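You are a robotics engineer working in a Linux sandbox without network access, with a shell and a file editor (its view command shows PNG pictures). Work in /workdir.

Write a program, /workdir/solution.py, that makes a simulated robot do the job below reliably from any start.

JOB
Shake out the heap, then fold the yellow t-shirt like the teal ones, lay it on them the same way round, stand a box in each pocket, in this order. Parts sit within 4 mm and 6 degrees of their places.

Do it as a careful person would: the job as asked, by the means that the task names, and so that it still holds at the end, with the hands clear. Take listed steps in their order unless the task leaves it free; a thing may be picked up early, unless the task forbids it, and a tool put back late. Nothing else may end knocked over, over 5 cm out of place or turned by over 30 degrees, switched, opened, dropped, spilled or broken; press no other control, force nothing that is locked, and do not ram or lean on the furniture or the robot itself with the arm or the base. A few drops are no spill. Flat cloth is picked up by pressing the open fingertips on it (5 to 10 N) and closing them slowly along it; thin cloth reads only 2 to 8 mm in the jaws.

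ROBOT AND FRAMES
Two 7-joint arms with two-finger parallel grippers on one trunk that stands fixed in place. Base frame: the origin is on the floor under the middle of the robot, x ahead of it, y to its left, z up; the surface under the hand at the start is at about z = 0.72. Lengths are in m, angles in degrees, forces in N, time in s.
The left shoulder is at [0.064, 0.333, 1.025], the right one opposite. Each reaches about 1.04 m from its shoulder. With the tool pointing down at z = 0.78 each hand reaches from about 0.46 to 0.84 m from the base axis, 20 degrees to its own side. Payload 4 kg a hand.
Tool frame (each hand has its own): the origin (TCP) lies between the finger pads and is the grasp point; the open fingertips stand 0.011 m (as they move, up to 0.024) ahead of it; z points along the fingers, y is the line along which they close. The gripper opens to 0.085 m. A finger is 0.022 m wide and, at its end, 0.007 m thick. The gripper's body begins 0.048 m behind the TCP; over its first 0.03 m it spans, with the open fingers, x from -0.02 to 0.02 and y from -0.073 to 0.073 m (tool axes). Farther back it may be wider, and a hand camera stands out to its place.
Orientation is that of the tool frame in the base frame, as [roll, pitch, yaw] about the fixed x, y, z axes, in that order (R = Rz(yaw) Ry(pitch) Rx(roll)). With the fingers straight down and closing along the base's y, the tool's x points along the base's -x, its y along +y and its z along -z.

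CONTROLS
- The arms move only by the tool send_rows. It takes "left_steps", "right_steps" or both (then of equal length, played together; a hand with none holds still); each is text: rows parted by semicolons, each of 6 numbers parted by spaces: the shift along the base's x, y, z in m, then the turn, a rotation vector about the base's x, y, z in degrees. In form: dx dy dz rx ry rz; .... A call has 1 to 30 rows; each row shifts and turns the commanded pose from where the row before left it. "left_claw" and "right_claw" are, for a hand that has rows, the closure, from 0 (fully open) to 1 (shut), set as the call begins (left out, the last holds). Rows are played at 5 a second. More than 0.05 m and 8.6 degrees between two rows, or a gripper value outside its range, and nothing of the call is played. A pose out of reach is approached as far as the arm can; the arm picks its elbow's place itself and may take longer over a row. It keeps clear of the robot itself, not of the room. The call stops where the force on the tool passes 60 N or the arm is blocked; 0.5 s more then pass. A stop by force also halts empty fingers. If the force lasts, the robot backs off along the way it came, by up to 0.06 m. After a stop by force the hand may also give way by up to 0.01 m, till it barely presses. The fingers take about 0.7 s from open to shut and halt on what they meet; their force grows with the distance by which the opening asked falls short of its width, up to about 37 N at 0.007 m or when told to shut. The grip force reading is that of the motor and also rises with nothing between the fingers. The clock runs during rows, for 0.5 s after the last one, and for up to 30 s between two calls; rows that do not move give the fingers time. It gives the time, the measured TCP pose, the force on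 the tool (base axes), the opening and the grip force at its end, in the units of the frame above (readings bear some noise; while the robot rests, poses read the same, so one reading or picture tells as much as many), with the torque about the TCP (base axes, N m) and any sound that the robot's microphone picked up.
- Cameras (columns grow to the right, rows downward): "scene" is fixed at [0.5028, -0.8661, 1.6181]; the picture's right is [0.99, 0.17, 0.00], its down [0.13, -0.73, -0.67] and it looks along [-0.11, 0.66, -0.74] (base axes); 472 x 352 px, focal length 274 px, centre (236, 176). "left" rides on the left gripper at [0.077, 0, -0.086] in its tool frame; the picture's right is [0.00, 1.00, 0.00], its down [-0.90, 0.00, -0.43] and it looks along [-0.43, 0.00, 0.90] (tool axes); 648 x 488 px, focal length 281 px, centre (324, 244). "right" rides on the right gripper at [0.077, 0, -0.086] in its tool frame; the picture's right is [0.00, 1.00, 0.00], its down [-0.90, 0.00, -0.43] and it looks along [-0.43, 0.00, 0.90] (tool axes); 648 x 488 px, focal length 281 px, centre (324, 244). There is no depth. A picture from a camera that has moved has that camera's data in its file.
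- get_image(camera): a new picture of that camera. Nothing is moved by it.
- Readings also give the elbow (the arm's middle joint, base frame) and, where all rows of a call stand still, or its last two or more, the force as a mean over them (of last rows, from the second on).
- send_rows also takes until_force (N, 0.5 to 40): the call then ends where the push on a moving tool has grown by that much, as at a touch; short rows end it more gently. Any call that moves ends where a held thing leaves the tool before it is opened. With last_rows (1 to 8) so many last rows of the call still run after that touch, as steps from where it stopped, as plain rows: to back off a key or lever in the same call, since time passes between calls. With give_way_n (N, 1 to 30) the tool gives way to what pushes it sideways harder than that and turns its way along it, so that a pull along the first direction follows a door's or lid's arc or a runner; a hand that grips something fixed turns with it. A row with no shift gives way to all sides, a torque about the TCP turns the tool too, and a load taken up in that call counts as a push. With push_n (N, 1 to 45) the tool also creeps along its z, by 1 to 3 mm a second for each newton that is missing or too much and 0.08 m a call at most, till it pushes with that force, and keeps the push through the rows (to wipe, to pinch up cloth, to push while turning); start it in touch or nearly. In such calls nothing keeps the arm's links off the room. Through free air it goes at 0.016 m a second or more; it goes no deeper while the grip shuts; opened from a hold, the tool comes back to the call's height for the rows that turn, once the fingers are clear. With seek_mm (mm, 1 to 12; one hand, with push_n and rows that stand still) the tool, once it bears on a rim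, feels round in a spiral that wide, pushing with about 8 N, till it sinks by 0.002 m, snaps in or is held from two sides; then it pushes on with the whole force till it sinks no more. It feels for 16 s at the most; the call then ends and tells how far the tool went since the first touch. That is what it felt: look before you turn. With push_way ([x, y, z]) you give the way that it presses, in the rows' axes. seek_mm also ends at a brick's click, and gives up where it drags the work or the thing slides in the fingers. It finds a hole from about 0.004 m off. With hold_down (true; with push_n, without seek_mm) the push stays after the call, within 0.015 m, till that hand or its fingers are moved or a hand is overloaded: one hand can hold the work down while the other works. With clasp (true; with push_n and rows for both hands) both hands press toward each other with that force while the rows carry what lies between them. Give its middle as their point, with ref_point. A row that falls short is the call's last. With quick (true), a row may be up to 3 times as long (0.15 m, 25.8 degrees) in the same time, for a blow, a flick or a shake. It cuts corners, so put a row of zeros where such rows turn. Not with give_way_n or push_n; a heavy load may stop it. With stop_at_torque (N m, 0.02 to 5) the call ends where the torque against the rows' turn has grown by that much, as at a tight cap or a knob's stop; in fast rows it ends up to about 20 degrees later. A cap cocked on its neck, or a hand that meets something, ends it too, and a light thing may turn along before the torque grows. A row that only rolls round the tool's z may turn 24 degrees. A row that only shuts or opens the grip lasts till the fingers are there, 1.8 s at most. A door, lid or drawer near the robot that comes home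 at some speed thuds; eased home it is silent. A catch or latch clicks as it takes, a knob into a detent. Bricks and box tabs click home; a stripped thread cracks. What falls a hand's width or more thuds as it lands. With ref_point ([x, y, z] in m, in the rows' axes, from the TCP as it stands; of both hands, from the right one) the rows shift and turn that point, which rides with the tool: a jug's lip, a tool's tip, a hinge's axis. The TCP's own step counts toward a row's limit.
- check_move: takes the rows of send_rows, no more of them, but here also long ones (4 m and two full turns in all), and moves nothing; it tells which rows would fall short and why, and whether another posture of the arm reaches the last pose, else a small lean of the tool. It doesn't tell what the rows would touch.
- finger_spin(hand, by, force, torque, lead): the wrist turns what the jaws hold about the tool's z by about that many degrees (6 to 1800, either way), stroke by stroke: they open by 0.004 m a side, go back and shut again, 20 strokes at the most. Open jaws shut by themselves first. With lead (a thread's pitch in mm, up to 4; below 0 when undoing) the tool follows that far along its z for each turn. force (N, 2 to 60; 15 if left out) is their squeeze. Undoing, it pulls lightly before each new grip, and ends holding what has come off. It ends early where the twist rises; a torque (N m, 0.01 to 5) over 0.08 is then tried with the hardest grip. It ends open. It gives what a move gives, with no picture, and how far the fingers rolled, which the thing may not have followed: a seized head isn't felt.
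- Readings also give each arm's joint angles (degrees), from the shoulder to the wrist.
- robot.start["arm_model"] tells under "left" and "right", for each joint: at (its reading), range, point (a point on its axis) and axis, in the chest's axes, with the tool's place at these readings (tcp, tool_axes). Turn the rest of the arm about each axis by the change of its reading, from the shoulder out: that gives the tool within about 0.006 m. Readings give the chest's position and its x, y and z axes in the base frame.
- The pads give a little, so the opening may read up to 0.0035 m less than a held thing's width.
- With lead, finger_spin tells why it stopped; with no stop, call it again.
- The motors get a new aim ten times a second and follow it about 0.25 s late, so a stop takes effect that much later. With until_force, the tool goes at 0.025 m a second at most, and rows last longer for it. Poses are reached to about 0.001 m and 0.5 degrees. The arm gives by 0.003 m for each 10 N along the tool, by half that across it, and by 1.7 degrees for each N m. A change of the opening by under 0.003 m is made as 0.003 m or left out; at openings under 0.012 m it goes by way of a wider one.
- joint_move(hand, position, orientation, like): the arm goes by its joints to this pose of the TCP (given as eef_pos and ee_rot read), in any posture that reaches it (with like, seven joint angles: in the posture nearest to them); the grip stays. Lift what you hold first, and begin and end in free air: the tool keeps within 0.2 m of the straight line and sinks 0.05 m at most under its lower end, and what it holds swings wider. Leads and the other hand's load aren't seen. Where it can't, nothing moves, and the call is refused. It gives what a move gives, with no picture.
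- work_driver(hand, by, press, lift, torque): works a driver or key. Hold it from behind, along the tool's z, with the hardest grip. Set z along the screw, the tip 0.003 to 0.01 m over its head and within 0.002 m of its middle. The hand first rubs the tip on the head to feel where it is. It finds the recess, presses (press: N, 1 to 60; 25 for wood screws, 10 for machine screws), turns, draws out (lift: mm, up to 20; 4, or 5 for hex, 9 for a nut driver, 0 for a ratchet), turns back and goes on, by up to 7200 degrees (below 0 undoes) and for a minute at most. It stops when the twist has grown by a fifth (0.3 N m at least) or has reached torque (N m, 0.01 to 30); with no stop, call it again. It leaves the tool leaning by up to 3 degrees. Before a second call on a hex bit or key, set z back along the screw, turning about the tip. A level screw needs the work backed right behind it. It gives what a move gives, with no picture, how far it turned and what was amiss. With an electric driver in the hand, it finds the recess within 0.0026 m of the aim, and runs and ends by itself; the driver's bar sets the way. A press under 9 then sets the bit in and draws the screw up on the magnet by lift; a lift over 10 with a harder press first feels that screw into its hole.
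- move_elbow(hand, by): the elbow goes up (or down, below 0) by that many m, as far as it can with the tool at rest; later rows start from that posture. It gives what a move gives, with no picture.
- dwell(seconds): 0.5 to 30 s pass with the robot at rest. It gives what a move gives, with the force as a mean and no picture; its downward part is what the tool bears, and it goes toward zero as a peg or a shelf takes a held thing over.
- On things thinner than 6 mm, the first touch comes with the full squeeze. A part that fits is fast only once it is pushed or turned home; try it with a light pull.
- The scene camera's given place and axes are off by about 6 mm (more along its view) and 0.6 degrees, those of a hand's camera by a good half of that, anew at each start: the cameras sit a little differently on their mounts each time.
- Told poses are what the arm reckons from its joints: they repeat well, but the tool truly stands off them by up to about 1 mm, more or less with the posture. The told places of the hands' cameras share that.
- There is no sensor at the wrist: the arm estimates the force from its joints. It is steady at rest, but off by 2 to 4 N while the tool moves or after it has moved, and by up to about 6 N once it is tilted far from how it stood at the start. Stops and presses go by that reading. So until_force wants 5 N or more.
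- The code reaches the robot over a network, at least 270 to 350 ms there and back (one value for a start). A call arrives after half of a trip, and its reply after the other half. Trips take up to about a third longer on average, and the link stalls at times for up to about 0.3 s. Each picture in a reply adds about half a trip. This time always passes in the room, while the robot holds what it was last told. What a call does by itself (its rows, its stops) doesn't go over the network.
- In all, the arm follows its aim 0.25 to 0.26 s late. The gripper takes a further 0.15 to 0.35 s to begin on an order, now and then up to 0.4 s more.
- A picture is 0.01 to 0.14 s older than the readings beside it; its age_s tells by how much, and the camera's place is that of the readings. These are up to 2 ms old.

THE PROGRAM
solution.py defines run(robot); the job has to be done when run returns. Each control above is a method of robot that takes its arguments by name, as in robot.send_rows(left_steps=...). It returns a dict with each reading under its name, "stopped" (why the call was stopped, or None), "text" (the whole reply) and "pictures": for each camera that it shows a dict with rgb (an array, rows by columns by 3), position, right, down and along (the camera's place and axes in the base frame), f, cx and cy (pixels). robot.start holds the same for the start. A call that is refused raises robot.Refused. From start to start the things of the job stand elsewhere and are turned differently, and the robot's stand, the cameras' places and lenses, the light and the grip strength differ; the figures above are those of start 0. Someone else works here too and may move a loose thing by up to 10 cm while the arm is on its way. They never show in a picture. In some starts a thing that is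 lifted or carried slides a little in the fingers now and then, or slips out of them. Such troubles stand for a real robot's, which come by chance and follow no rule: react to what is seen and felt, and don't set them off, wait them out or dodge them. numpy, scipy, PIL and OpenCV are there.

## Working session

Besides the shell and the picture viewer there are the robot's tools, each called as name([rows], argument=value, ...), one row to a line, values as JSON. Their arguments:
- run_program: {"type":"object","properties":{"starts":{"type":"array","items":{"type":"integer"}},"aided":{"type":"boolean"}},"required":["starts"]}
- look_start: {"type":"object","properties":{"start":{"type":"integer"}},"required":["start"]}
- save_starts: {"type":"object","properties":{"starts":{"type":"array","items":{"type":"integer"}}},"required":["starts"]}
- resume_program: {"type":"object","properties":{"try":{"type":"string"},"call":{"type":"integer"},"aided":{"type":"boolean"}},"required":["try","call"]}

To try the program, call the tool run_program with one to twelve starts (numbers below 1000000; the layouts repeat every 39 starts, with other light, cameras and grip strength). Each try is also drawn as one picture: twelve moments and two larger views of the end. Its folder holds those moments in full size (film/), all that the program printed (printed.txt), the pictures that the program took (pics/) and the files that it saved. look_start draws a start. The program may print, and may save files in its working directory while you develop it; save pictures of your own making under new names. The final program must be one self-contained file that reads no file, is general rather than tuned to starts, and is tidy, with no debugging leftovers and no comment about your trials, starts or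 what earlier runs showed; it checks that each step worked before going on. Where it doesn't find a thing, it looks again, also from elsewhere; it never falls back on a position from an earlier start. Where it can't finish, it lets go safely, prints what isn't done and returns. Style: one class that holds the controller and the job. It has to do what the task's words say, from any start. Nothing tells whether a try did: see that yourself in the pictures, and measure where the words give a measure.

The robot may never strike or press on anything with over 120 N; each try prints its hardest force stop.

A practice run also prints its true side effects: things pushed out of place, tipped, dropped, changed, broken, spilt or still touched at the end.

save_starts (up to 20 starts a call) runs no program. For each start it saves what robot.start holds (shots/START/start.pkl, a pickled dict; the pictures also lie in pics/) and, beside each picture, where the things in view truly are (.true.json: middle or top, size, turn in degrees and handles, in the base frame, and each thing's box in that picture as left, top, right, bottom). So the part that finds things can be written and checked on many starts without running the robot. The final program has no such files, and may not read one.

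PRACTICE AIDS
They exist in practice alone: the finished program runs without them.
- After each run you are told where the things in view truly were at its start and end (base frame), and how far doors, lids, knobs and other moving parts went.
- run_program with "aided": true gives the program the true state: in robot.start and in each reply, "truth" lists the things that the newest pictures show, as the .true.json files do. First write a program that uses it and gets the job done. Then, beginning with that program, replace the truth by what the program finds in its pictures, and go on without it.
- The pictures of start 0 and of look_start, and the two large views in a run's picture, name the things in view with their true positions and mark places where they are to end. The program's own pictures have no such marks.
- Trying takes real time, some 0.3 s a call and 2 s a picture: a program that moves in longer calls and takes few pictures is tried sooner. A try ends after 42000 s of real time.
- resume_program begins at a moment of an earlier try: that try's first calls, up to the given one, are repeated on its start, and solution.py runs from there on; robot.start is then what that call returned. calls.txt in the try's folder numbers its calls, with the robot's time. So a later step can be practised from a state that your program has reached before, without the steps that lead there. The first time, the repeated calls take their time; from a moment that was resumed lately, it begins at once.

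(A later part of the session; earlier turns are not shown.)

run_program(starts=[0,1,2,3,4,21,8,6,32,11,14,24], aided=true)

```text
start 0: the program ran to its end; ended at 339 s after 126 calls; force stops 0; side effects: none; picture: runs/030_start0/film.png
truly, at the start (base frame, m): yellow t-shirt middle [0.706, 0.474, 0.752], its own corners (two of the hem, then the upper outer ends) [[0.708, 0.395, 0.721], [0.702, 0.467, 0.721], [0.806, 0.521, 0.721], [0.627, 0.421, 0.721]], the middle of its top edge [0.731, 0.558, 0.725], 21% lying open; wafer cube box middle [0.305, -0.511, 0.757], turned -38.0 degrees; wafer cube box middle [0.399, -0.571, 0.757], turned -81.0 degrees; wafer cube box middle [0.379, -0.502, 0.757], turned 174.0 degrees; wafer cube box middle [0.522, -0.525, 0.757], turned -92.0 degrees; wafer cube box middle [0.606, -0.588, 0.755], turned 49.0 degrees; strawberry wafer multipack middle [0.801, -0.556, 0.977], turned 87.0 degrees; cubes board middle [0.45, -0.525, 0.723], turned -90.0 degrees; pandan wafer multipack middle [0.801, -0.559, 0.889], turned 87.0 degrees; folded teal t-shirt middle [0.517, -0.328, 0.755], turned -90.0 degrees; folded teal t-shirt middle [0.52, -0.332, 0.734], turned -90.0 degrees; strawberry wafer multipack middle [0.867, -0.558, 0.977], turned 87.0 degrees; strawberry wafer multipack middle [0.867, -0.565, 0.889], turned 87.0 degrees; prize tray middle [0.46, -0.33, 0.733], turned -90.0 degrees; pandan wafer multipack middle [0.788, -0.77, 0.889], turned 87.0 degrees; near empty carton flap middle [0.779, -0.235, 1.004], turned to 212.0 degrees (shut 0.0, open 190.0)
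truly, at the end (base frame, m): yellow t-shirt middle [0.505, -0.322, 0.779], its own corners (two of the hem, then the upper outer ends) [[0.592, -0.283, 0.782], [0.593, -0.361, 0.782], [0.515, -0.394, 0.78], [0.492, -0.244, 0.774]], the middle of its top edge [0.601, -0.325, 0.769], 27% lying open; wafer cube box middle [0.305, -0.511, 0.757], turned -38.0 degrees; wafer cube box middle [0.399, -0.571, 0.757], turned -81.0 degrees; wafer cube box middle [0.379, -0.502, 0.757], turned 174.0 degrees; wafer cube box middle [0.522, -0.525, 0.757], turned -92.0 degrees; wafer cube box middle [0.606, -0.588, 0.755], turned 49.0 degrees; near empty carton flap middle [0.779, -0.235, 1.004], turned to 212.0 degrees (shut 0.0, open 190.0); folded teal t-shirt middle [0.517, -0.328, 0.755], turned -90.0 degrees; barcode reader middle [0.34, 0.49, 0.742], turned -30.0 degrees; orange wafer pack middle [0.352, 0.688, 0.752], turned 3.0 degrees; folded teal t-shirt middle [0.52, -0.332, 0.734], turned -90.0 degrees; chocolate wafer pack middle [0.35, 0.69, 0.731], turned -2.0 degrees; prize tray middle [0.46, -0.33, 0.733], turned -90.0 degrees; strawberry wafer multipack middle [0.801, -0.556, 0.977], turned 87.0 degrees; cubes board middle [0.45, -0.525, 0.723], turned -90.0 degrees; pandan wafer multipack middle [0.801, -0.559, 0.889], turned 87.0 degrees
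truly, parts that move: near empty carton flap turns from 0 (shut) to 190 (open) degrees: 212 at the start, 212 to 212 on the way, 212 at the end; barcode reader clear key slides from 0 (shut) to 2 (open) mm: -0 at the start, -0 to -0 on the way, -0 at the end; barcode reader power key slides from 0 (shut) to 2 (open) mm: -0 at the start, -0 to -0 on the way, -0 at the end; cardboard liner flap turns from 0 (shut) to 93 (open) degrees: 93 at the start, 93 to 93 on the way, 93 at the end

start 1: the program ran to its end; ended at 381 s after 140 calls; force stops 0; side effects: none; picture: runs/030_start1/film.png
truly, at the start (base frame, m): yellow t-shirt middle [0.837, 0.527, 0.752], its own corners (two of the hem, then the upper outer ends) [[0.834, 0.447, 0.721], [0.833, 0.52, 0.721], [0.94, 0.567, 0.721], [0.755, 0.479, 0.721]], the middle of its top edge [0.868, 0.608, 0.725], 21% lying open; wafer cube box middle [0.395, -0.475, 0.757], turned 114.0 degrees; wafer cube box middle [0.49, -0.475, 0.757], turned -90.0 degrees; wafer cube box middle [0.555, -0.534, 0.756], turned 115.0 degrees; wafer cube box middle [0.641, -0.491, 0.757], turned 87.0 degrees; wafer cube box middle [0.688, -0.475, 0.757], turned -90.0 degrees; cubes board middle [0.55, -0.475, 0.723], turned -90.0 degrees; prize tray middle [0.56, -0.28, 0.733], turned -90.0 degrees; folded teal t-shirt middle [0.617, -0.278, 0.755], turned -90.0 degrees; folded teal t-shirt middle [0.62, -0.282, 0.734], turned -90.0 degrees
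truly, at the end (base frame, m): yellow t-shirt middle [0.615, -0.271, 0.778], its own corners (two of the hem, then the upper outer ends) [[0.705, -0.233, 0.79], [0.709, -0.31, 0.787], [0.593, -0.3, 0.771], [0.571, -0.171, 0.763]], the middle of its top edge [0.718, -0.278, 0.782], 29% lying open; wafer cube box middle [0.395, -0.475, 0.757], turned 114.0 degrees; wafer cube box middle [0.49, -0.475, 0.757], turned -90.0 degrees; wafer cube box middle [0.555, -0.534, 0.756], turned 115.0 degrees; wafer cube box middle [0.641, -0.491, 0.757], turned 87.0 degrees; wafer cube box middle [0.688, -0.475, 0.757], turned -90.0 degrees; barcode reader middle [0.44, 0.54, 0.742], turned -30.0 degrees; folded teal t-shirt middle [0.617, -0.278, 0.755], turned -90.0 degrees; orange wafer pack middle [0.452, 0.738, 0.752], turned 3.0 degrees; prize tray middle [0.56, -0.28, 0.733], turned -90.0 degrees; folded teal t-shirt middle [0.62, -0.282, 0.734], turned -90.0 degrees; near empty carton flap middle [0.879, -0.184, 1.004], turned to 212.0 degrees (shut 0.0, open 190.0); chocolate wafer pack middle [0.45, 0.74, 0.731], turned -2.0 degrees; strawberry wafer pack middle [0.62, 0.685, 0.731], turned -86.0 degrees; cubes board middle [0.55, -0.475, 0.723], turned -90.0 degrees
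truly, parts that move: near empty carton flap turns from 0 (shut) to 190 (open) degrees: 212 at the start, 212 to 212 on the way, 212 at the end; barcode reader clear key slides from 0 (shut) to 2 (open) mm: -0 at the start, -0 to -0 on the way, -0 at the end; barcode reader power key slides from 0 (shut) to 2 (open) mm: -0 at the start, -0 to -0 on the way, -0 at the end; cardboard liner flap turns from 0 (shut) to 93 (open) degrees: 93 at the start, 93 to 93 on the way, 93 at the end

start 2: the program ran to its end; ended at 326 s after 117 calls; force stops 0; side effects: none; picture: runs/030_start2/film.png
truly, at the start (base frame, m): yellow t-shirt middle [0.695, 0.763, 0.752], its own corners (two of the hem, then the upper outer ends) [[0.69, 0.684, 0.721], [0.691, 0.757, 0.721], [0.799, 0.801, 0.721], [0.612, 0.717, 0.721]], the middle of its top edge [0.728, 0.844, 0.725], 20% lying open; wafer cube box middle [0.316, -0.285, 0.757], turned 94.0 degrees; wafer cube box middle [0.409, -0.278, 0.757], turned -93.0 degrees; wafer cube box middle [0.475, -0.282, 0.757], turned -91.0 degrees; wafer cube box middle [0.541, -0.286, 0.757], turned -95.0 degrees; wafer cube box middle [0.607, -0.289, 0.757], turned -93.0 degrees; folded teal t-shirt middle [0.517, -0.078, 0.755], turned -90.0 degrees; folded teal t-shirt middle [0.52, -0.082, 0.734], turned -90.0 degrees; cubes board middle [0.469, -0.282, 0.723], turned -93.0 degrees; prize tray middle [0.46, -0.08, 0.733], turned -90.0 degrees; strawberry wafer multipack middle [0.801, -0.306, 0.977], turned 87.0 degrees; near empty carton flap middle [0.779, 0.016, 1.004], turned to 212.0 degrees (shut 0.0, open 190.0); pandan wafer multipack middle [0.801, -0.308, 0.889], turned 87.0 degrees; strawberry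 wafer multipack middle [0.867, -0.308, 0.977], turned 87.0 degrees; left full carton flap middle [0.534, -0.605, 1.122], turned to 243.0 degrees (shut 0.0, open 190.0); cardboard liner flap middle [0.942, -0.199, 0.94], turned to 93.0 degrees (shut 0.0, open 93.0)
truly, at the end (base frame, m): yellow t-shirt middle [0.548, 0.404, 0.74], its own corners (two of the hem, then the upper outer ends) [[0.482, 0.418, 0.725], [0.603, 0.418, 0.722], [0.565, 0.209, 0.721], [0.501, 0.546, 0.737]], the middle of its top edge [0.481, 0.376, 0.724], 27% lying open; wafer cube box middle [0.316, -0.285, 0.757], turned 94.0 degrees; wafer cube box middle [0.409, -0.278, 0.757], turned -93.0 degrees; wafer cube box middle [0.475, -0.282, 0.757], turned -91.0 degrees; wafer cube box middle [0.541, -0.286, 0.757], turned -95.0 degrees; wafer cube box middle [0.607, -0.289, 0.757], turned -93.0 degrees; barcode reader middle [0.34, 0.74, 0.742], turned -30.0 degrees; barcode reader clear key middle [0.316, 0.738, 0.763], slid to -0.0 (shut 0.0, open 0.002); barcode reader power key middle [0.33, 0.762, 0.763], slid to -0.0 (shut 0.0, open 0.002); folded teal t-shirt middle [0.517, -0.078, 0.755], turned -90.0 degrees; near empty carton flap middle [0.779, 0.016, 1.004], turned to 212.0 degrees (shut 0.0, open 190.0); strawberry wafer pack middle [0.52, 0.885, 0.731], turned -86.0 degrees; folded teal t-shirt middle [0.52, -0.082, 0.734], turned -90.0 degrees; prize tray middle [0.46, -0.08, 0.733], turned -90.0 degrees; cubes board middle [0.469, -0.282, 0.723], turned -93.0 degrees; strawberry wafer multipack middle [0.801, -0.306, 0.977], turned 87.0 degrees
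truly, parts that move: near empty carton flap turns from 0 (shut) to 190 (open) degrees: 212 at the start, 212 to 212 on the way, 212 at the end; left full carton flap turns from 0 (shut) to 190 (open) degrees: 243 at the start, 243 to 243 on the way, 243 at the end; cardboard liner flap turns from 0 (shut) to 93 (open) degrees: 93 at the start, 93 to 93 on the way, 93 at the end; barcode reader clear key slides from 0 (shut) to 2 (open) mm: -0 at the start, -0 to -0 on the way, -0 at the end; barcode reader power key slides from 0 (shut) to 2 (open) mm: -0 at the start, -0 to -0 on the way, -0 at the end

start 3: the program ran to its end; ended at 340 s after 121 calls; force stops 0; side effects: none; picture: runs/030_start3/film.png
truly, at the start (base frame, m): yellow t-shirt middle [0.764, 0.536, 0.752], its own corners (two of the hem, then the upper outer ends) [[0.767, 0.457, 0.721], [0.76, 0.529, 0.721], [0.863, 0.584, 0.721], [0.686, 0.482, 0.721]], the middle of its top edge [0.788, 0.62, 0.725], 21% lying open; wafer cube box middle [0.338, -0.485, 0.757], turned 3.0 degrees; wafer cube box middle [0.446, -0.479, 0.757], turned -89.0 degrees; wafer cube box middle [0.509, -0.524, 0.757], turned 10.0 degrees; wafer cube box middle [0.619, -0.462, 0.757], turned 24.0 degrees; wafer cube box middle [0.653, -0.537, 0.755], turned -118.0 degrees; cubes board middle [0.506, -0.478, 0.723], turned -89.0 degrees; prize tray middle [0.51, -0.28, 0.733], turned -90.0 degrees; folded teal t-shirt middle [0.567, -0.278, 0.755], turned -90.0 degrees; folded teal t-shirt middle [0.57, -0.282, 0.734], turned -90.0 degrees; near empty carton flap middle [0.829, -0.184, 1.004], turned to 212.0 degrees (shut 0.0, open 190.0)
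truly, at the end (base frame, m): yellow t-shirt middle [0.558, -0.276, 0.777], its own corners (two of the hem, then the upper outer ends) [[0.65, -0.219, 0.782], [0.655, -0.322, 0.776], [0.551, -0.294, 0.77], [0.573, -0.187, 0.776]], the middle of its top edge [0.664, -0.289, 0.768], 29% lying open; wafer cube box middle [0.338, -0.485, 0.757], turned 3.0 degrees; wafer cube box middle [0.446, -0.479, 0.757], turned -89.0 degrees; wafer cube box middle [0.509, -0.524, 0.757], turned 10.0 degrees; wafer cube box middle [0.619, -0.462, 0.757], turned 24.0 degrees; wafer cube box middle [0.653, -0.537, 0.755], turned -118.0 degrees; near empty carton flap middle [0.829, -0.184, 1.004], turned to 212.0 degrees (shut 0.0, open 190.0); barcode reader middle [0.39, 0.54, 0.742], turned -30.0 degrees; folded teal t-shirt middle [0.567, -0.278, 0.755], turned -90.0 degrees; orange wafer pack middle [0.402, 0.738, 0.752], turned 3.0 degrees; folded teal t-shirt middle [0.57, -0.282, 0.734], turned -90.0 degrees; prize tray middle [0.51, -0.28, 0.733], turned -90.0 degrees; chocolate wafer pack middle [0.4, 0.74, 0.731], turned -2.0 degrees; strawberry wafer pack middle [0.57, 0.685, 0.731], turned -86.0 degrees; cubes board middle [0.506, -0.478, 0.723], turned -89.0 degrees; strawberry wafer multipack middle [0.851, -0.506, 0.977], turned 87.0 degrees
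truly, parts that move: near empty carton flap turns from 0 (shut) to 190 (open) degrees: 212 at the start, 212 to 212 on the way, 212 at the end; barcode reader clear key slides from 0 (shut) to 2 (open) mm: -0 at the start, -0 to -0 on the way, -0 at the end; barcode reader power key slides from 0 (shut) to 2 (open) mm: -0 at the start, -0 to -0 on the way, -0 at the end; cardboard liner flap turns from 0 (shut) to 93 (open) degrees: 93 at the start, 93 to 93 on the way, 93 at the end

start 4: the program ran to its end; ended at 271 s after 95 calls; force stops 0; side effects: none; picture: runs/030_start4/film.png
truly, at the start (base frame, m): yellow t-shirt middle [0.769, 0.583, 0.752], its own corners (two of the hem, then the upper outer ends) [[0.786, 0.506, 0.721], [0.767, 0.576, 0.721], [0.859, 0.647, 0.721], [0.702, 0.517, 0.721]], the middle of its top edge [0.779, 0.67, 0.725], 20% lying open; wafer cube box middle [0.328, -0.479, 0.757], turned 132.0 degrees; wafer cube box middle [0.41, -0.435, 0.757], turned -136.0 degrees; wafer cube box middle [0.503, -0.459, 0.757], turned -12.0 degrees; wafer cube box middle [0.547, -0.402, 0.757], turned -171.0 degrees; wafer cube box middle [0.637, -0.472, 0.757], turned -35.0 degrees; folded teal t-shirt middle [0.567, -0.228, 0.755], turned -90.0 degrees; cubes board middle [0.482, -0.431, 0.723], turned -89.0 degrees; folded teal t-shirt middle [0.57, -0.232, 0.734], turned -90.0 degrees; near empty carton flap middle [0.829, -0.135, 1.004], turned to 212.0 degrees (shut 0.0, open 190.0); prize tray middle [0.51, -0.23, 0.733], turned -90.0 degrees; pandan wafer multipack middle [0.851, -0.459, 0.889], turned 87.0 degrees; left full carton flap middle [0.584, -0.755, 1.122], turned to 243.0 degrees (shut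 0.0, open 190.0); strawberry wafer multipack middle [0.917, -0.458, 0.977], turned 87.0 degrees
truly, at the end (base frame, m): yellow t-shirt middle [0.453, 0.193, 0.733], its own corners (two of the hem, then the upper outer ends) [[0.352, 0.117, 0.732], [0.391, 0.258, 0.734], [0.436, 0.2, 0.732], [0.498, 0.144, 0.728]], the middle of its top edge [0.347, 0.185, 0.728], 30% lying open; wafer cube box middle [0.328, -0.479, 0.757], turned 132.0 degrees; wafer cube box middle [0.41, -0.435, 0.757], turned -136.0 degrees; wafer cube box middle [0.503, -0.459, 0.757], turned -12.0 degrees; wafer cube box middle [0.547, -0.402, 0.757], turned -171.0 degrees; wafer cube box middle [0.637, -0.472, 0.757], turned -35.0 degrees; barcode reader power key middle [0.38, 0.612, 0.763], slid to -0.0 (shut 0.0, open 0.002); barcode reader clear key middle [0.366, 0.588, 0.763], slid to -0.0 (shut 0.0, open 0.002); near empty carton flap middle [0.829, -0.135, 1.004], turned to 212.0 degrees (shut 0.0, open 190.0); barcode reader middle [0.39, 0.59, 0.742], turned -30.0 degrees; folded teal t-shirt middle [0.567, -0.228, 0.755], turned -90.0 degrees; folded teal t-shirt middle [0.57, -0.232, 0.734], turned -90.0 degrees; orange wafer pack middle [0.402, 0.788, 0.752], turned 3.0 degrees; prize tray middle [0.51, -0.23, 0.733], turned -90.0 degrees; chocolate wafer pack middle [0.4, 0.79, 0.731], turned -2.0 degrees; strawberry wafer pack middle [0.57, 0.735, 0.731], turned -86.0 degrees
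truly, parts that move: near empty carton flap turns from 0 (shut) to 190 (open) degrees: 212 at the start, 212 to 212 on the way, 212 at the end; left full carton flap turns from 0 (shut) to 190 (open) degrees: 243 at the start, 243 to 243 on the way, 243 at the end; barcode reader power key slides from 0 (shut) to 2 (open) mm: -0 at the start, -0 to -0 on the way, -0 at the end; barcode reader clear key slides from 0 (shut) to 2 (open) mm: -0 at the start, -0 to -0 on the way, -0 at the end

start 21: the program ran to its end; ended at 372 s after 129 calls; force stops 0; side effects: none; picture: runs/030_start21/film.png
truly, at the start (base frame, m): yellow t-shirt middle [0.704, 0.183, 0.752], its own corners (two of the hem, then the upper outer ends) [[0.716, 0.104, 0.721], [0.701, 0.176, 0.721], [0.797, 0.242, 0.721], [0.632, 0.121, 0.721]], the middle of its top edge [0.718, 0.269, 0.725], 21% lying open; wafer cube box middle [0.324, -0.775, 0.757], turned -92.0 degrees; wafer cube box middle [0.307, -0.88, 0.737], turned -3.0 degrees; wafer cube box middle [0.456, -0.804, 0.757], turned -74.0 degrees; wafer cube box middle [0.522, -0.775, 0.757], turned -92.0 degrees; wafer cube box middle [0.381, -0.782, 0.757], turned -114.0 degrees; cubes board middle [0.45, -0.775, 0.723], turned -90.0 degrees; prize tray middle [0.46, -0.58, 0.733], turned -90.0 degrees; folded teal t-shirt middle [0.517, -0.578, 0.755], turned -90.0 degrees; folded teal t-shirt middle [0.52, -0.582, 0.734], turned -90.0 degrees
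truly, at the end (base frame, m): yellow t-shirt middle [0.486, -0.556, 0.776], its own corners (two of the hem, then the upper outer ends) [[0.604, -0.516, 0.773], [0.45, -0.473, 0.732], [0.447, -0.592, 0.774], [0.531, -0.58, 0.766]], the middle of its top edge [0.606, -0.597, 0.767], 32% lying open; wafer cube box middle [0.324, -0.775, 0.757], turned -92.0 degrees; wafer cube box middle [0.307, -0.88, 0.737], turned -3.0 degrees; wafer cube box middle [0.456, -0.804, 0.757], turned -74.0 degrees; wafer cube box middle [0.522, -0.775, 0.757], turned -92.0 degrees; wafer cube box middle [0.381, -0.782, 0.757], turned -114.0 degrees; folded teal t-shirt middle [0.517, -0.578, 0.755], turned -90.0 degrees; barcode reader middle [0.34, 0.24, 0.742], turned -30.0 degrees; near empty carton flap middle [0.779, -0.485, 1.004], turned to 212.0 degrees (shut 0.0, open 190.0); orange wafer pack middle [0.352, 0.438, 0.752], turned 3.0 degrees; folded teal t-shirt middle [0.52, -0.582, 0.734], turned -90.0 degrees; prize tray middle [0.46, -0.58, 0.733], turned -90.0 degrees; strawberry wafer pack middle [0.52, 0.385, 0.731], turned -86.0 degrees; chocolate wafer pack middle [0.35, 0.44, 0.731], turned -2.0 degrees; cubes board middle [0.45, -0.775, 0.723], turned -90.0 degrees; strawberry wafer multipack middle [0.801, -0.806, 0.977], turned 87.0 degrees
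truly, parts that move: near empty carton flap turns from 0 (shut) to 190 (open) degrees: 212 at the start, 212 to 212 on the way, 212 at the end; barcode reader clear key slides from 0 (shut) to 2 (open) mm: -0 at the start, -0 to -0 on the way, -0 at the end; barcode reader power key slides from 0 (shut) to 2 (open) mm: -0 at the start, -0 to -0 on the way, -0 at the end; cardboard liner flap turns from 0 (shut) to 93 (open) degrees: 93 at the start, 93 to 93 on the way, 93 at the end

start 8: the program ran to its end; ended at 348 s after 127 calls; force stops 0; side effects: none; picture: runs/030_start8/film.png
truly, at the start (base frame, m): yellow t-shirt middle [0.707, 0.553, 0.752], its own corners (two of the hem, then the upper outer ends) [[0.698, 0.474, 0.721], [0.703, 0.547, 0.721], [0.813, 0.585, 0.721], [0.622, 0.512, 0.721]], the middle of its top edge [0.744, 0.632, 0.725], 21% lying open; wafer cube box middle [0.324, -0.475, 0.757], turned -92.0 degrees; wafer cube box middle [0.39, -0.475, 0.757], turned -90.0 degrees; wafer cube box middle [0.439, -0.497, 0.757], turned -99.0 degrees; wafer cube box middle [0.546, -0.457, 0.757], turned 30.0 degrees; wafer cube box middle [0.584, -0.537, 0.755], turned -59.0 degrees; cubes board middle [0.45, -0.475, 0.723], turned -90.0 degrees; folded teal t-shirt middle [0.517, -0.278, 0.755], turned -90.0 degrees; folded teal t-shirt middle [0.52, -0.282, 0.734], turned -90.0 degrees; prize tray middle [0.46, -0.28, 0.733], turned -90.0 degrees; strawberry wafer multipack middle [0.801, -0.506, 0.977], turned 87.0 degrees; pandan wafer multipack middle [0.801, -0.509, 0.889], turned 87.0 degrees; left full carton flap middle [0.534, -0.805, 1.122], turned to 243.0 degrees (shut 0.0, open 190.0); near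 empty carton flap middle [0.779, -0.185, 1.004], turned to 212.0 degrees (shut 0.0, open 190.0); strawberry wafer multipack middle [0.867, -0.508, 0.977], turned 87.0 degrees; pandan wafer multipack middle [0.788, -0.72, 0.889], turned 87.0 degrees
truly, at the end (base frame, m): yellow t-shirt middle [0.505, -0.272, 0.779], its own corners (two of the hem, then the upper outer ends) [[0.614, -0.232, 0.789], [0.595, -0.306, 0.776], [0.504, -0.281, 0.779], [0.459, -0.221, 0.773]], the middle of its top edge [0.607, -0.278, 0.772], 26% lying open; wafer cube box middle [0.324, -0.475, 0.757], turned -92.0 degrees; wafer cube box middle [0.39, -0.475, 0.757], turned -90.0 degrees; wafer cube box middle [0.439, -0.497, 0.757], turned -99.0 degrees; wafer cube box middle [0.546, -0.457, 0.757], turned 30.0 degrees; wafer cube box middle [0.584, -0.537, 0.755], turned -59.0 degrees; near empty carton flap middle [0.779, -0.185, 1.004], turned to 212.0 degrees (shut 0.0, open 190.0); folded teal t-shirt middle [0.517, -0.279, 0.755], turned -90.0 degrees; barcode reader middle [0.34, 0.54, 0.742], turned -30.0 degrees; orange wafer pack middle [0.352, 0.738, 0.752], turned 3.0 degrees; folded teal t-shirt middle [0.52, -0.282, 0.734], turned -90.0 degrees; strawberry wafer pack middle [0.52, 0.685, 0.731], turned -86.0 degrees; prize tray middle [0.46, -0.28, 0.733], turned -90.0 degrees; chocolate wafer pack middle [0.35, 0.74, 0.731], turned -2.0 degrees; strawberry wafer multipack middle [0.801, -0.506, 0.977], turned 87.0 degrees; cubes board middle [0.45, -0.475, 0.723], turned -90.0 degrees
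truly, parts that move: left full carton flap turns from 0 (shut) to 190 (open) degrees: 243 at the start, 243 to 243 on the way, 243 at the end; near empty carton flap turns from 0 (shut) to 190 (open) degrees: 212 at the start, 212 to 212 on the way, 212 at the end; barcode reader clear key slides from 0 (shut) to 2 (open) mm: -0 at the start, -0 to -0 on the way, -0 at the end; barcode reader power key slides from 0 (shut) to 2 (open) mm: -0 at the start, -0 to -0 on the way, -0 at the end; cardboard liner flap turns from 0 (shut) to 93 (open) degrees: 93 at the start, 93 to 93 on the way, 93 at the end

start 6: the program ran to its end; ended at 344 s after 127 calls; force stops 0; side effects: none; picture: runs/030_start6/film.png
truly, at the start (base frame, m): yellow t-shirt middle [0.674, 0.443, 0.752], its own corners (two of the hem, then the upper outer ends) [[0.704, 0.369, 0.721], [0.673, 0.435, 0.721], [0.752, 0.521, 0.721], [0.619, 0.366, 0.721]], the middle of its top edge [0.67, 0.53, 0.725], 21% lying open; wafer cube box middle [0.258, -0.601, 0.757], turned 153.0 degrees; wafer cube box middle [0.339, -0.578, 0.757], turned 79.0 degrees; wafer cube box middle [0.408, -0.596, 0.757], turned -90.0 degrees; wafer cube box middle [0.478, -0.634, 0.757], turned -107.0 degrees; wafer cube box middle [0.54, -0.601, 0.757], turned -92.0 degrees; strawberry wafer multipack middle [0.751, -0.606, 0.977], turned 87.0 degrees; pandan wafer multipack middle [0.751, -0.609, 0.889], turned 87.0 degrees; cubes board middle [0.402, -0.596, 0.723], turned -92.0 degrees; folded teal t-shirt middle [0.467, -0.378, 0.755], turned -90.0 degrees; strawberry wafer multipack middle [0.817, -0.608, 0.977], turned 87.0 degrees; folded teal t-shirt middle [0.47, -0.382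, 0.734], turned -90.0 degrees; near empty carton flap middle [0.729, -0.285, 1.004], turned to 212.0 degrees (shut 0.0, open 190.0); pandan wafer multipack middle [0.738, -0.82, 0.889], turned 87.0 degrees; prize tray middle [0.41, -0.38, 0.733], turned -90.0 degrees; strawberry wafer multipack middle [0.883, -0.614, 0.977], turned 87.0 degrees
truly, at the end (base frame, m): yellow t-shirt middle [0.459, -0.382, 0.778], its own corners (two of the hem, then the upper outer ends) [[0.565, -0.342, 0.783], [0.57, -0.426, 0.78], [0.433, -0.422, 0.772], [0.401, -0.297, 0.777]], the middle of its top edge [0.563, -0.366, 0.778], 29% lying open; wafer cube box middle [0.258, -0.601, 0.757], turned 153.0 degrees; wafer cube box middle [0.339, -0.578, 0.757], turned 79.0 degrees; wafer cube box middle [0.408, -0.596, 0.757], turned -90.0 degrees; wafer cube box middle [0.478, -0.634, 0.757], turned -107.0 degrees; wafer cube box middle [0.54, -0.601, 0.757], turned -92.0 degrees; near empty carton flap middle [0.729, -0.285, 1.004], turned to 212.0 degrees (shut 0.0, open 190.0); folded teal t-shirt middle [0.467, -0.379, 0.755], turned -90.0 degrees; strawberry wafer pack middle [0.47, 0.585, 0.731], turned -86.0 degrees; barcode reader middle [0.29, 0.44, 0.742], turned -30.0 degrees; folded teal t-shirt middle [0.47, -0.382, 0.734], turned -90.0 degrees; strawberry wafer multipack middle [0.751, -0.606, 0.977], turned 87.0 degrees; prize tray middle [0.41, -0.38, 0.733], turned -90.0 degrees; sponge middle [0.6, 0.64, 0.736], turned -20.0 degrees; pandan wafer multipack middle [0.751, -0.609, 0.889], turned 87.0 degrees; strawberry wafer multipack middle [0.817, -0.608, 0.977], turned 87.0 degrees
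truly, parts that move: near empty carton flap turns from 0 (shut) to 190 (open) degrees: 212 at the start, 212 to 212 on the way, 212 at the end; barcode reader clear key slides from 0 (shut) to 2 (open) mm: -0 at the start, -0 to -0 on the way, -0 at the end; barcode reader power key slides from 0 (shut) to 2 (open) mm: -0 at the start, -0 to -0 on the way, -0 at the end; cardboard liner flap turns from 0 (shut) to 93 (open) degrees: 93 at the start, 93 to 93 on the way, 93 at the end

start 32: the program ran to its end; ended at 282 s after 100 calls; force stops 0; side effects: none; picture: runs/030_start32/film.png
truly, at the start (base frame, m): yellow t-shirt middle [0.791, 0.664, 0.752], its own corners (two of the hem, then the upper outer ends) [[0.791, 0.585, 0.721], [0.787, 0.658, 0.721], [0.892, 0.708, 0.721], [0.711, 0.614, 0.721]], the middle of its top edge [0.819, 0.747, 0.725], 21% lying open; wafer cube box middle [0.47, -0.366, 0.757], turned 96.0 degrees; wafer cube box middle [0.479, -0.43, 0.757], turned -4.0 degrees; wafer cube box middle [0.546, -0.383, 0.757], turned -87.0 degrees; wafer cube box middle [0.619, -0.405, 0.757], turned -178.0 degrees; wafer cube box middle [0.718, -0.364, 0.756], turned -148.0 degrees; prize tray middle [0.56, -0.18, 0.733], turned -90.0 degrees; cubes board middle [0.54, -0.383, 0.723], turned -89.0 degrees; folded teal t-shirt middle [0.617, -0.178, 0.755], turned -90.0 degrees; folded teal t-shirt middle [0.62, -0.182, 0.734], turned -90.0 degrees; left full carton flap middle [0.634, -0.705, 1.122], turned to 243.0 degrees (shut 0.0, open 190.0)
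truly, at the end (base frame, m): yellow t-shirt middle [0.468, 0.211, 0.733], its own corners (two of the hem, then the upper outer ends) [[0.366, 0.156, 0.729], [0.388, 0.265, 0.733], [0.458, 0.261, 0.729], [0.486, 0.095, 0.727]], the middle of its top edge [0.359, 0.207, 0.724], 29% lying open; wafer cube box middle [0.47, -0.366, 0.757], turned 96.0 degrees; wafer cube box middle [0.479, -0.43, 0.757], turned -4.0 degrees; wafer cube box middle [0.546, -0.383, 0.757], turned -87.0 degrees; wafer cube box middle [0.619, -0.405, 0.757], turned -178.0 degrees; wafer cube box middle [0.718, -0.364, 0.756], turned -148.0 degrees; barcode reader clear key middle [0.416, 0.638, 0.763], slid to -0.0 (shut 0.0, open 0.002); barcode reader power key middle [0.43, 0.662, 0.763], slid to -0.0 (shut 0.0, open 0.002); barcode reader middle [0.44, 0.64, 0.742], turned -30.0 degrees; folded teal t-shirt middle [0.617, -0.178, 0.755], turned -90.0 degrees; prize tray middle [0.56, -0.18, 0.733], turned -90.0 degrees; folded teal t-shirt middle [0.62, -0.182, 0.734], turned -90.0 degrees; near empty carton flap middle [0.879, -0.085, 1.004], turned to 212.0 degrees (shut 0.0, open 190.0); orange wafer pack middle [0.452, 0.838, 0.752], turned 3.0 degrees; chocolate wafer pack middle [0.45, 0.84, 0.731], turned -2.0 degrees; cubes board middle [0.54, -0.383, 0.723], turned -89.0 degrees
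truly, parts that move: left full carton flap turns from 0 (shut) to 190 (open) degrees: 243 at the start, 243 to 243 on the way, 243 at the end; near empty carton flap turns from 0 (shut) to 190 (open) degrees: 212 at the start, 212 to 212 on the way, 212 at the end; barcode reader clear key slides from 0 (shut) to 2 (open) mm: -0 at the start, -0 to -0 on the way, -0 at the end; barcode reader power key slides from 0 (shut) to 2 (open) mm: -0 at the start, -0 to -0 on the way, -0 at the end

start 11: the program ran to its end; ended at 292 s after 108 calls; force stops 0; side effects: none; picture: runs/030_start11/film.png
truly, at the start (base frame, m): yellow t-shirt middle [0.854, 0.601, 0.752], its own corners (two of the hem, then the upper outer ends) [[0.856, 0.522, 0.721], [0.85, 0.594, 0.721], [0.954, 0.648, 0.721], [0.775, 0.548, 0.721]], the middle of its top edge [0.879, 0.685, 0.725], 21% lying open; wafer cube box middle [0.45, -0.428, 0.757], turned -94.0 degrees; wafer cube box middle [0.527, -0.402, 0.757], turned -114.0 degrees; wafer cube box middle [0.529, -0.476, 0.757], turned 155.0 degrees; wafer cube box middle [0.648, -0.435, 0.757], turned -94.0 degrees; wafer cube box middle [0.741, -0.414, 0.757], turned -111.0 degrees; prize tray middle [0.61, -0.23, 0.733], turned -90.0 degrees; folded teal t-shirt middle [0.667, -0.229, 0.755], turned -90.0 degrees; cubes board middle [0.576, -0.433, 0.723], turned -92.0 degrees; folded teal t-shirt middle [0.67, -0.232, 0.734], turned -90.0 degrees; near empty carton flap middle [0.929, -0.135, 1.004], turned to 212.0 degrees (shut 0.0, open 190.0)
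truly, at the end (base frame, m): yellow t-shirt middle [0.661, 0.243, 0.732], its own corners (two of the hem, then the upper outer ends) [[0.526, 0.09, 0.735], [0.431, 0.274, 0.722], [0.755, 0.369, 0.729], [0.802, 0.285, 0.721]], the middle of its top edge [0.764, 0.308, 0.754], 52% lying open; wafer cube box middle [0.45, -0.428, 0.757], turned -94.0 degrees; wafer cube box middle [0.527, -0.402, 0.757], turned -114.0 degrees; wafer cube box middle [0.529, -0.476, 0.757], turned 155.0 degrees; wafer cube box middle [0.648, -0.435, 0.757], turned -94.0 degrees; wafer cube box middle [0.741, -0.414, 0.757], turned -111.0 degrees; folded teal t-shirt middle [0.667, -0.229, 0.755], turned -90.0 degrees; near empty carton flap middle [0.929, -0.135, 1.004], turned to 212.0 degrees (shut 0.0, open 190.0); folded teal t-shirt middle [0.67, -0.232, 0.734], turned -90.0 degrees; prize tray middle [0.61, -0.23, 0.733], turned -90.0 degrees; barcode reader middle [0.49, 0.59, 0.742], turned -30.0 degrees; barcode reader clear key middle [0.466, 0.588, 0.763], slid to -0.0 (shut 0.0, open 0.002); barcode reader power key middle [0.48, 0.612, 0.763], slid to -0.0 (shut 0.0, open 0.002)
truly, parts that move: near empty carton flap turns from 0 (shut) to 190 (open) degrees: 212 at the start, 212 to 212 on the way, 212 at the end; barcode reader power key slides from 0 (shut) to 2 (open) mm: -0 at the start, -0 to -0 on the way, -0 at the end; barcode reader clear key slides from 0 (shut) to 2 (open) mm: -0 at the start, -0 to -0 on the way, -0 at the end

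start 14: the program ran to its end; ended at 310 s after 117 calls; force stops 0; side effects: none; picture: runs/030_start14/film.png
truly, at the start (base frame, m): yellow t-shirt middle [0.763, 0.504, 0.752], its own corners (two of the hem, then the upper outer ends) [[0.784, 0.427, 0.721], [0.762, 0.496, 0.721], [0.849, 0.573, 0.721], [0.7, 0.434, 0.721]], the middle of its top edge [0.768, 0.591, 0.725], 21% lying open; wafer cube box middle [0.346, -0.555, 0.757], turned 138.0 degrees; wafer cube box middle [0.418, -0.533, 0.757], turned -78.0 degrees; wafer cube box middle [0.554, -0.573, 0.757], turned -93.0 degrees; wafer cube box middle [0.576, -0.494, 0.757], turned 90.0 degrees; wafer cube box middle [0.638, -0.525, 0.757], turned -90.0 degrees; cubes board middle [0.5, -0.525, 0.723], turned -90.0 degrees; folded teal t-shirt middle [0.567, -0.328, 0.755], turned -90.0 degrees; prize tray middle [0.51, -0.33, 0.733], turned -90.0 degrees; folded teal t-shirt middle [0.57, -0.332, 0.734], turned -90.0 degrees
truly, at the end (base frame, m): yellow t-shirt middle [0.573, -0.325, 0.778], its own corners (two of the hem, then the upper outer ends) [[0.671, -0.256, 0.785], [0.642, -0.365, 0.783], [0.57, -0.392, 0.775], [0.566, -0.268, 0.775]], the middle of its top edge [0.67, -0.335, 0.767], 27% lying open; wafer cube box middle [0.346, -0.555, 0.757], turned 138.0 degrees; wafer cube box middle [0.418, -0.533, 0.757], turned -78.0 degrees; wafer cube box middle [0.554, -0.573, 0.757], turned -93.0 degrees; wafer cube box middle [0.576, -0.494, 0.757], turned 90.0 degrees; wafer cube box middle [0.638, -0.525, 0.757], turned -90.0 degrees; near empty carton flap middle [0.829, -0.235, 1.004], turned to 212.0 degrees (shut 0.0, open 190.0); barcode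 reader middle [0.39, 0.49, 0.742], turned -30.0 degrees; folded teal t-shirt middle [0.567, -0.328, 0.755], turned -90.0 degrees; orange wafer pack middle [0.402, 0.688, 0.752], turned 3.0 degrees; folded teal t-shirt middle [0.57, -0.332, 0.734], turned -90.0 degrees; prize tray middle [0.51, -0.33, 0.733], turned -90.0 degrees; chocolate wafer pack middle [0.4, 0.69, 0.731], turned -2.0 degrees; strawberry wafer pack middle [0.57, 0.635, 0.731], turned -86.0 degrees; cubes board middle [0.5, -0.525, 0.723], turned -90.0 degrees
truly, parts that move: near empty carton flap turns from 0 (shut) to 190 (open) degrees: 212 at the start, 212 to 212 on the way, 212 at the end; barcode reader clear key slides from 0 (shut) to 2 (open) mm: -0 at the start, -0 to -0 on the way, -0 at the end; barcode reader power key slides from 0 (shut) to 2 (open) mm: -0 at the start, -0 to -0 on the way, -0 at the end; cardboard liner flap turns from 0 (shut) to 93 (open) degrees: 93 at the start, 93 to 93 on the way, 93 at the end

start 24: the program ran to its end; ended at 272 s after 103 calls; force stops 0; side effects: none; picture: runs/030_start24/film.png
truly, at the start (base frame, m): yellow t-shirt middle [0.799, 0.408, 0.752], its own corners (two of the hem, then the upper outer ends) [[0.806, 0.328, 0.721], [0.796, 0.401, 0.721], [0.896, 0.46, 0.721], [0.723, 0.35, 0.721]], the middle of its top edge [0.819, 0.493, 0.725], 21% lying open; wafer cube box middle [0.413, -0.679, 0.737], turned 178.0 degrees; wafer cube box middle [0.544, -0.675, 0.737], turned 177.0 degrees; wafer cube box middle [0.556, -0.563, 0.757], turned -133.0 degrees; wafer cube box middle [0.622, -0.575, 0.757], turned -92.0 degrees; wafer cube box middle [0.694, -0.611, 0.757], turned -60.0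 degrees; prize tray middle [0.56, -0.38, 0.733], turned -90.0 degrees; folded teal t-shirt middle [0.617, -0.378, 0.755], turned -90.0 degrees; cubes board middle [0.55, -0.575, 0.723], turned -90.0 degrees; folded teal t-shirt middle [0.62, -0.382, 0.734], turned -90.0 degrees
truly, at the end (base frame, m): yellow t-shirt middle [0.466, 0.052, 0.733], its own corners (two of the hem, then the upper outer ends) [[0.364, -0.035, 0.731], [0.366, 0.074, 0.733], [0.484, 0.097, 0.734], [0.464, 0.0, 0.725]], the middle of its top edge [0.372, 0.055, 0.726], 30% lying open; wafer cube box middle [0.413, -0.679, 0.737], turned 178.0 degrees; wafer cube box middle [0.544, -0.675, 0.737], turned 177.0 degrees; wafer cube box middle [0.556, -0.563, 0.757], turned -133.0 degrees; wafer cube box middle [0.622, -0.575, 0.757], turned -92.0 degrees; wafer cube box middle [0.694, -0.611, 0.757], turned -60.0 degrees; barcode reader power key middle [0.43, 0.462, 0.763], slid to -0.0 (shut 0.0, open 0.002); barcode reader clear key middle [0.416, 0.438, 0.763], slid to -0.0 (shut 0.0, open 0.002); barcode reader middle [0.44, 0.44, 0.742], turned -30.0 degrees; folded teal t-shirt middle [0.617, -0.378, 0.755], turned -90.0 degrees; orange wafer pack middle [0.452, 0.638, 0.752], turned 3.0 degrees; prize tray middle [0.56, -0.38, 0.733], turned -90.0 degrees; folded teal t-shirt middle [0.62, -0.382, 0.734], turned -90.0 degrees; near empty carton flap middle [0.879, -0.284, 1.004], turned to 212.0 degrees (shut 0.0, open 190.0); chocolate wafer pack middle [0.45, 0.64, 0.731], turned -2.0 degrees; strawberry wafer pack middle [0.62, 0.585, 0.731], turned -86.0 degrees
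truly, parts that move: near empty carton flap turns from 0 (shut) to 190 (open) degrees: 212 at the start, 212 to 212 on the way, 212 at the end; left full carton flap turns from 0 (shut) to 190 (open) degrees: 243 at the start, 243 to 243 on the way, 243 at the end; barcode reader clear key slides from 0 (shut) to 2 (open) mm: -0 at the start, -0 to -0 on the way, -0 at the end; barcode reader power key slides from 0 (shut) to 2 (open) mm: -0 at the start, -0 to -0 on the way, -0 at the end
```

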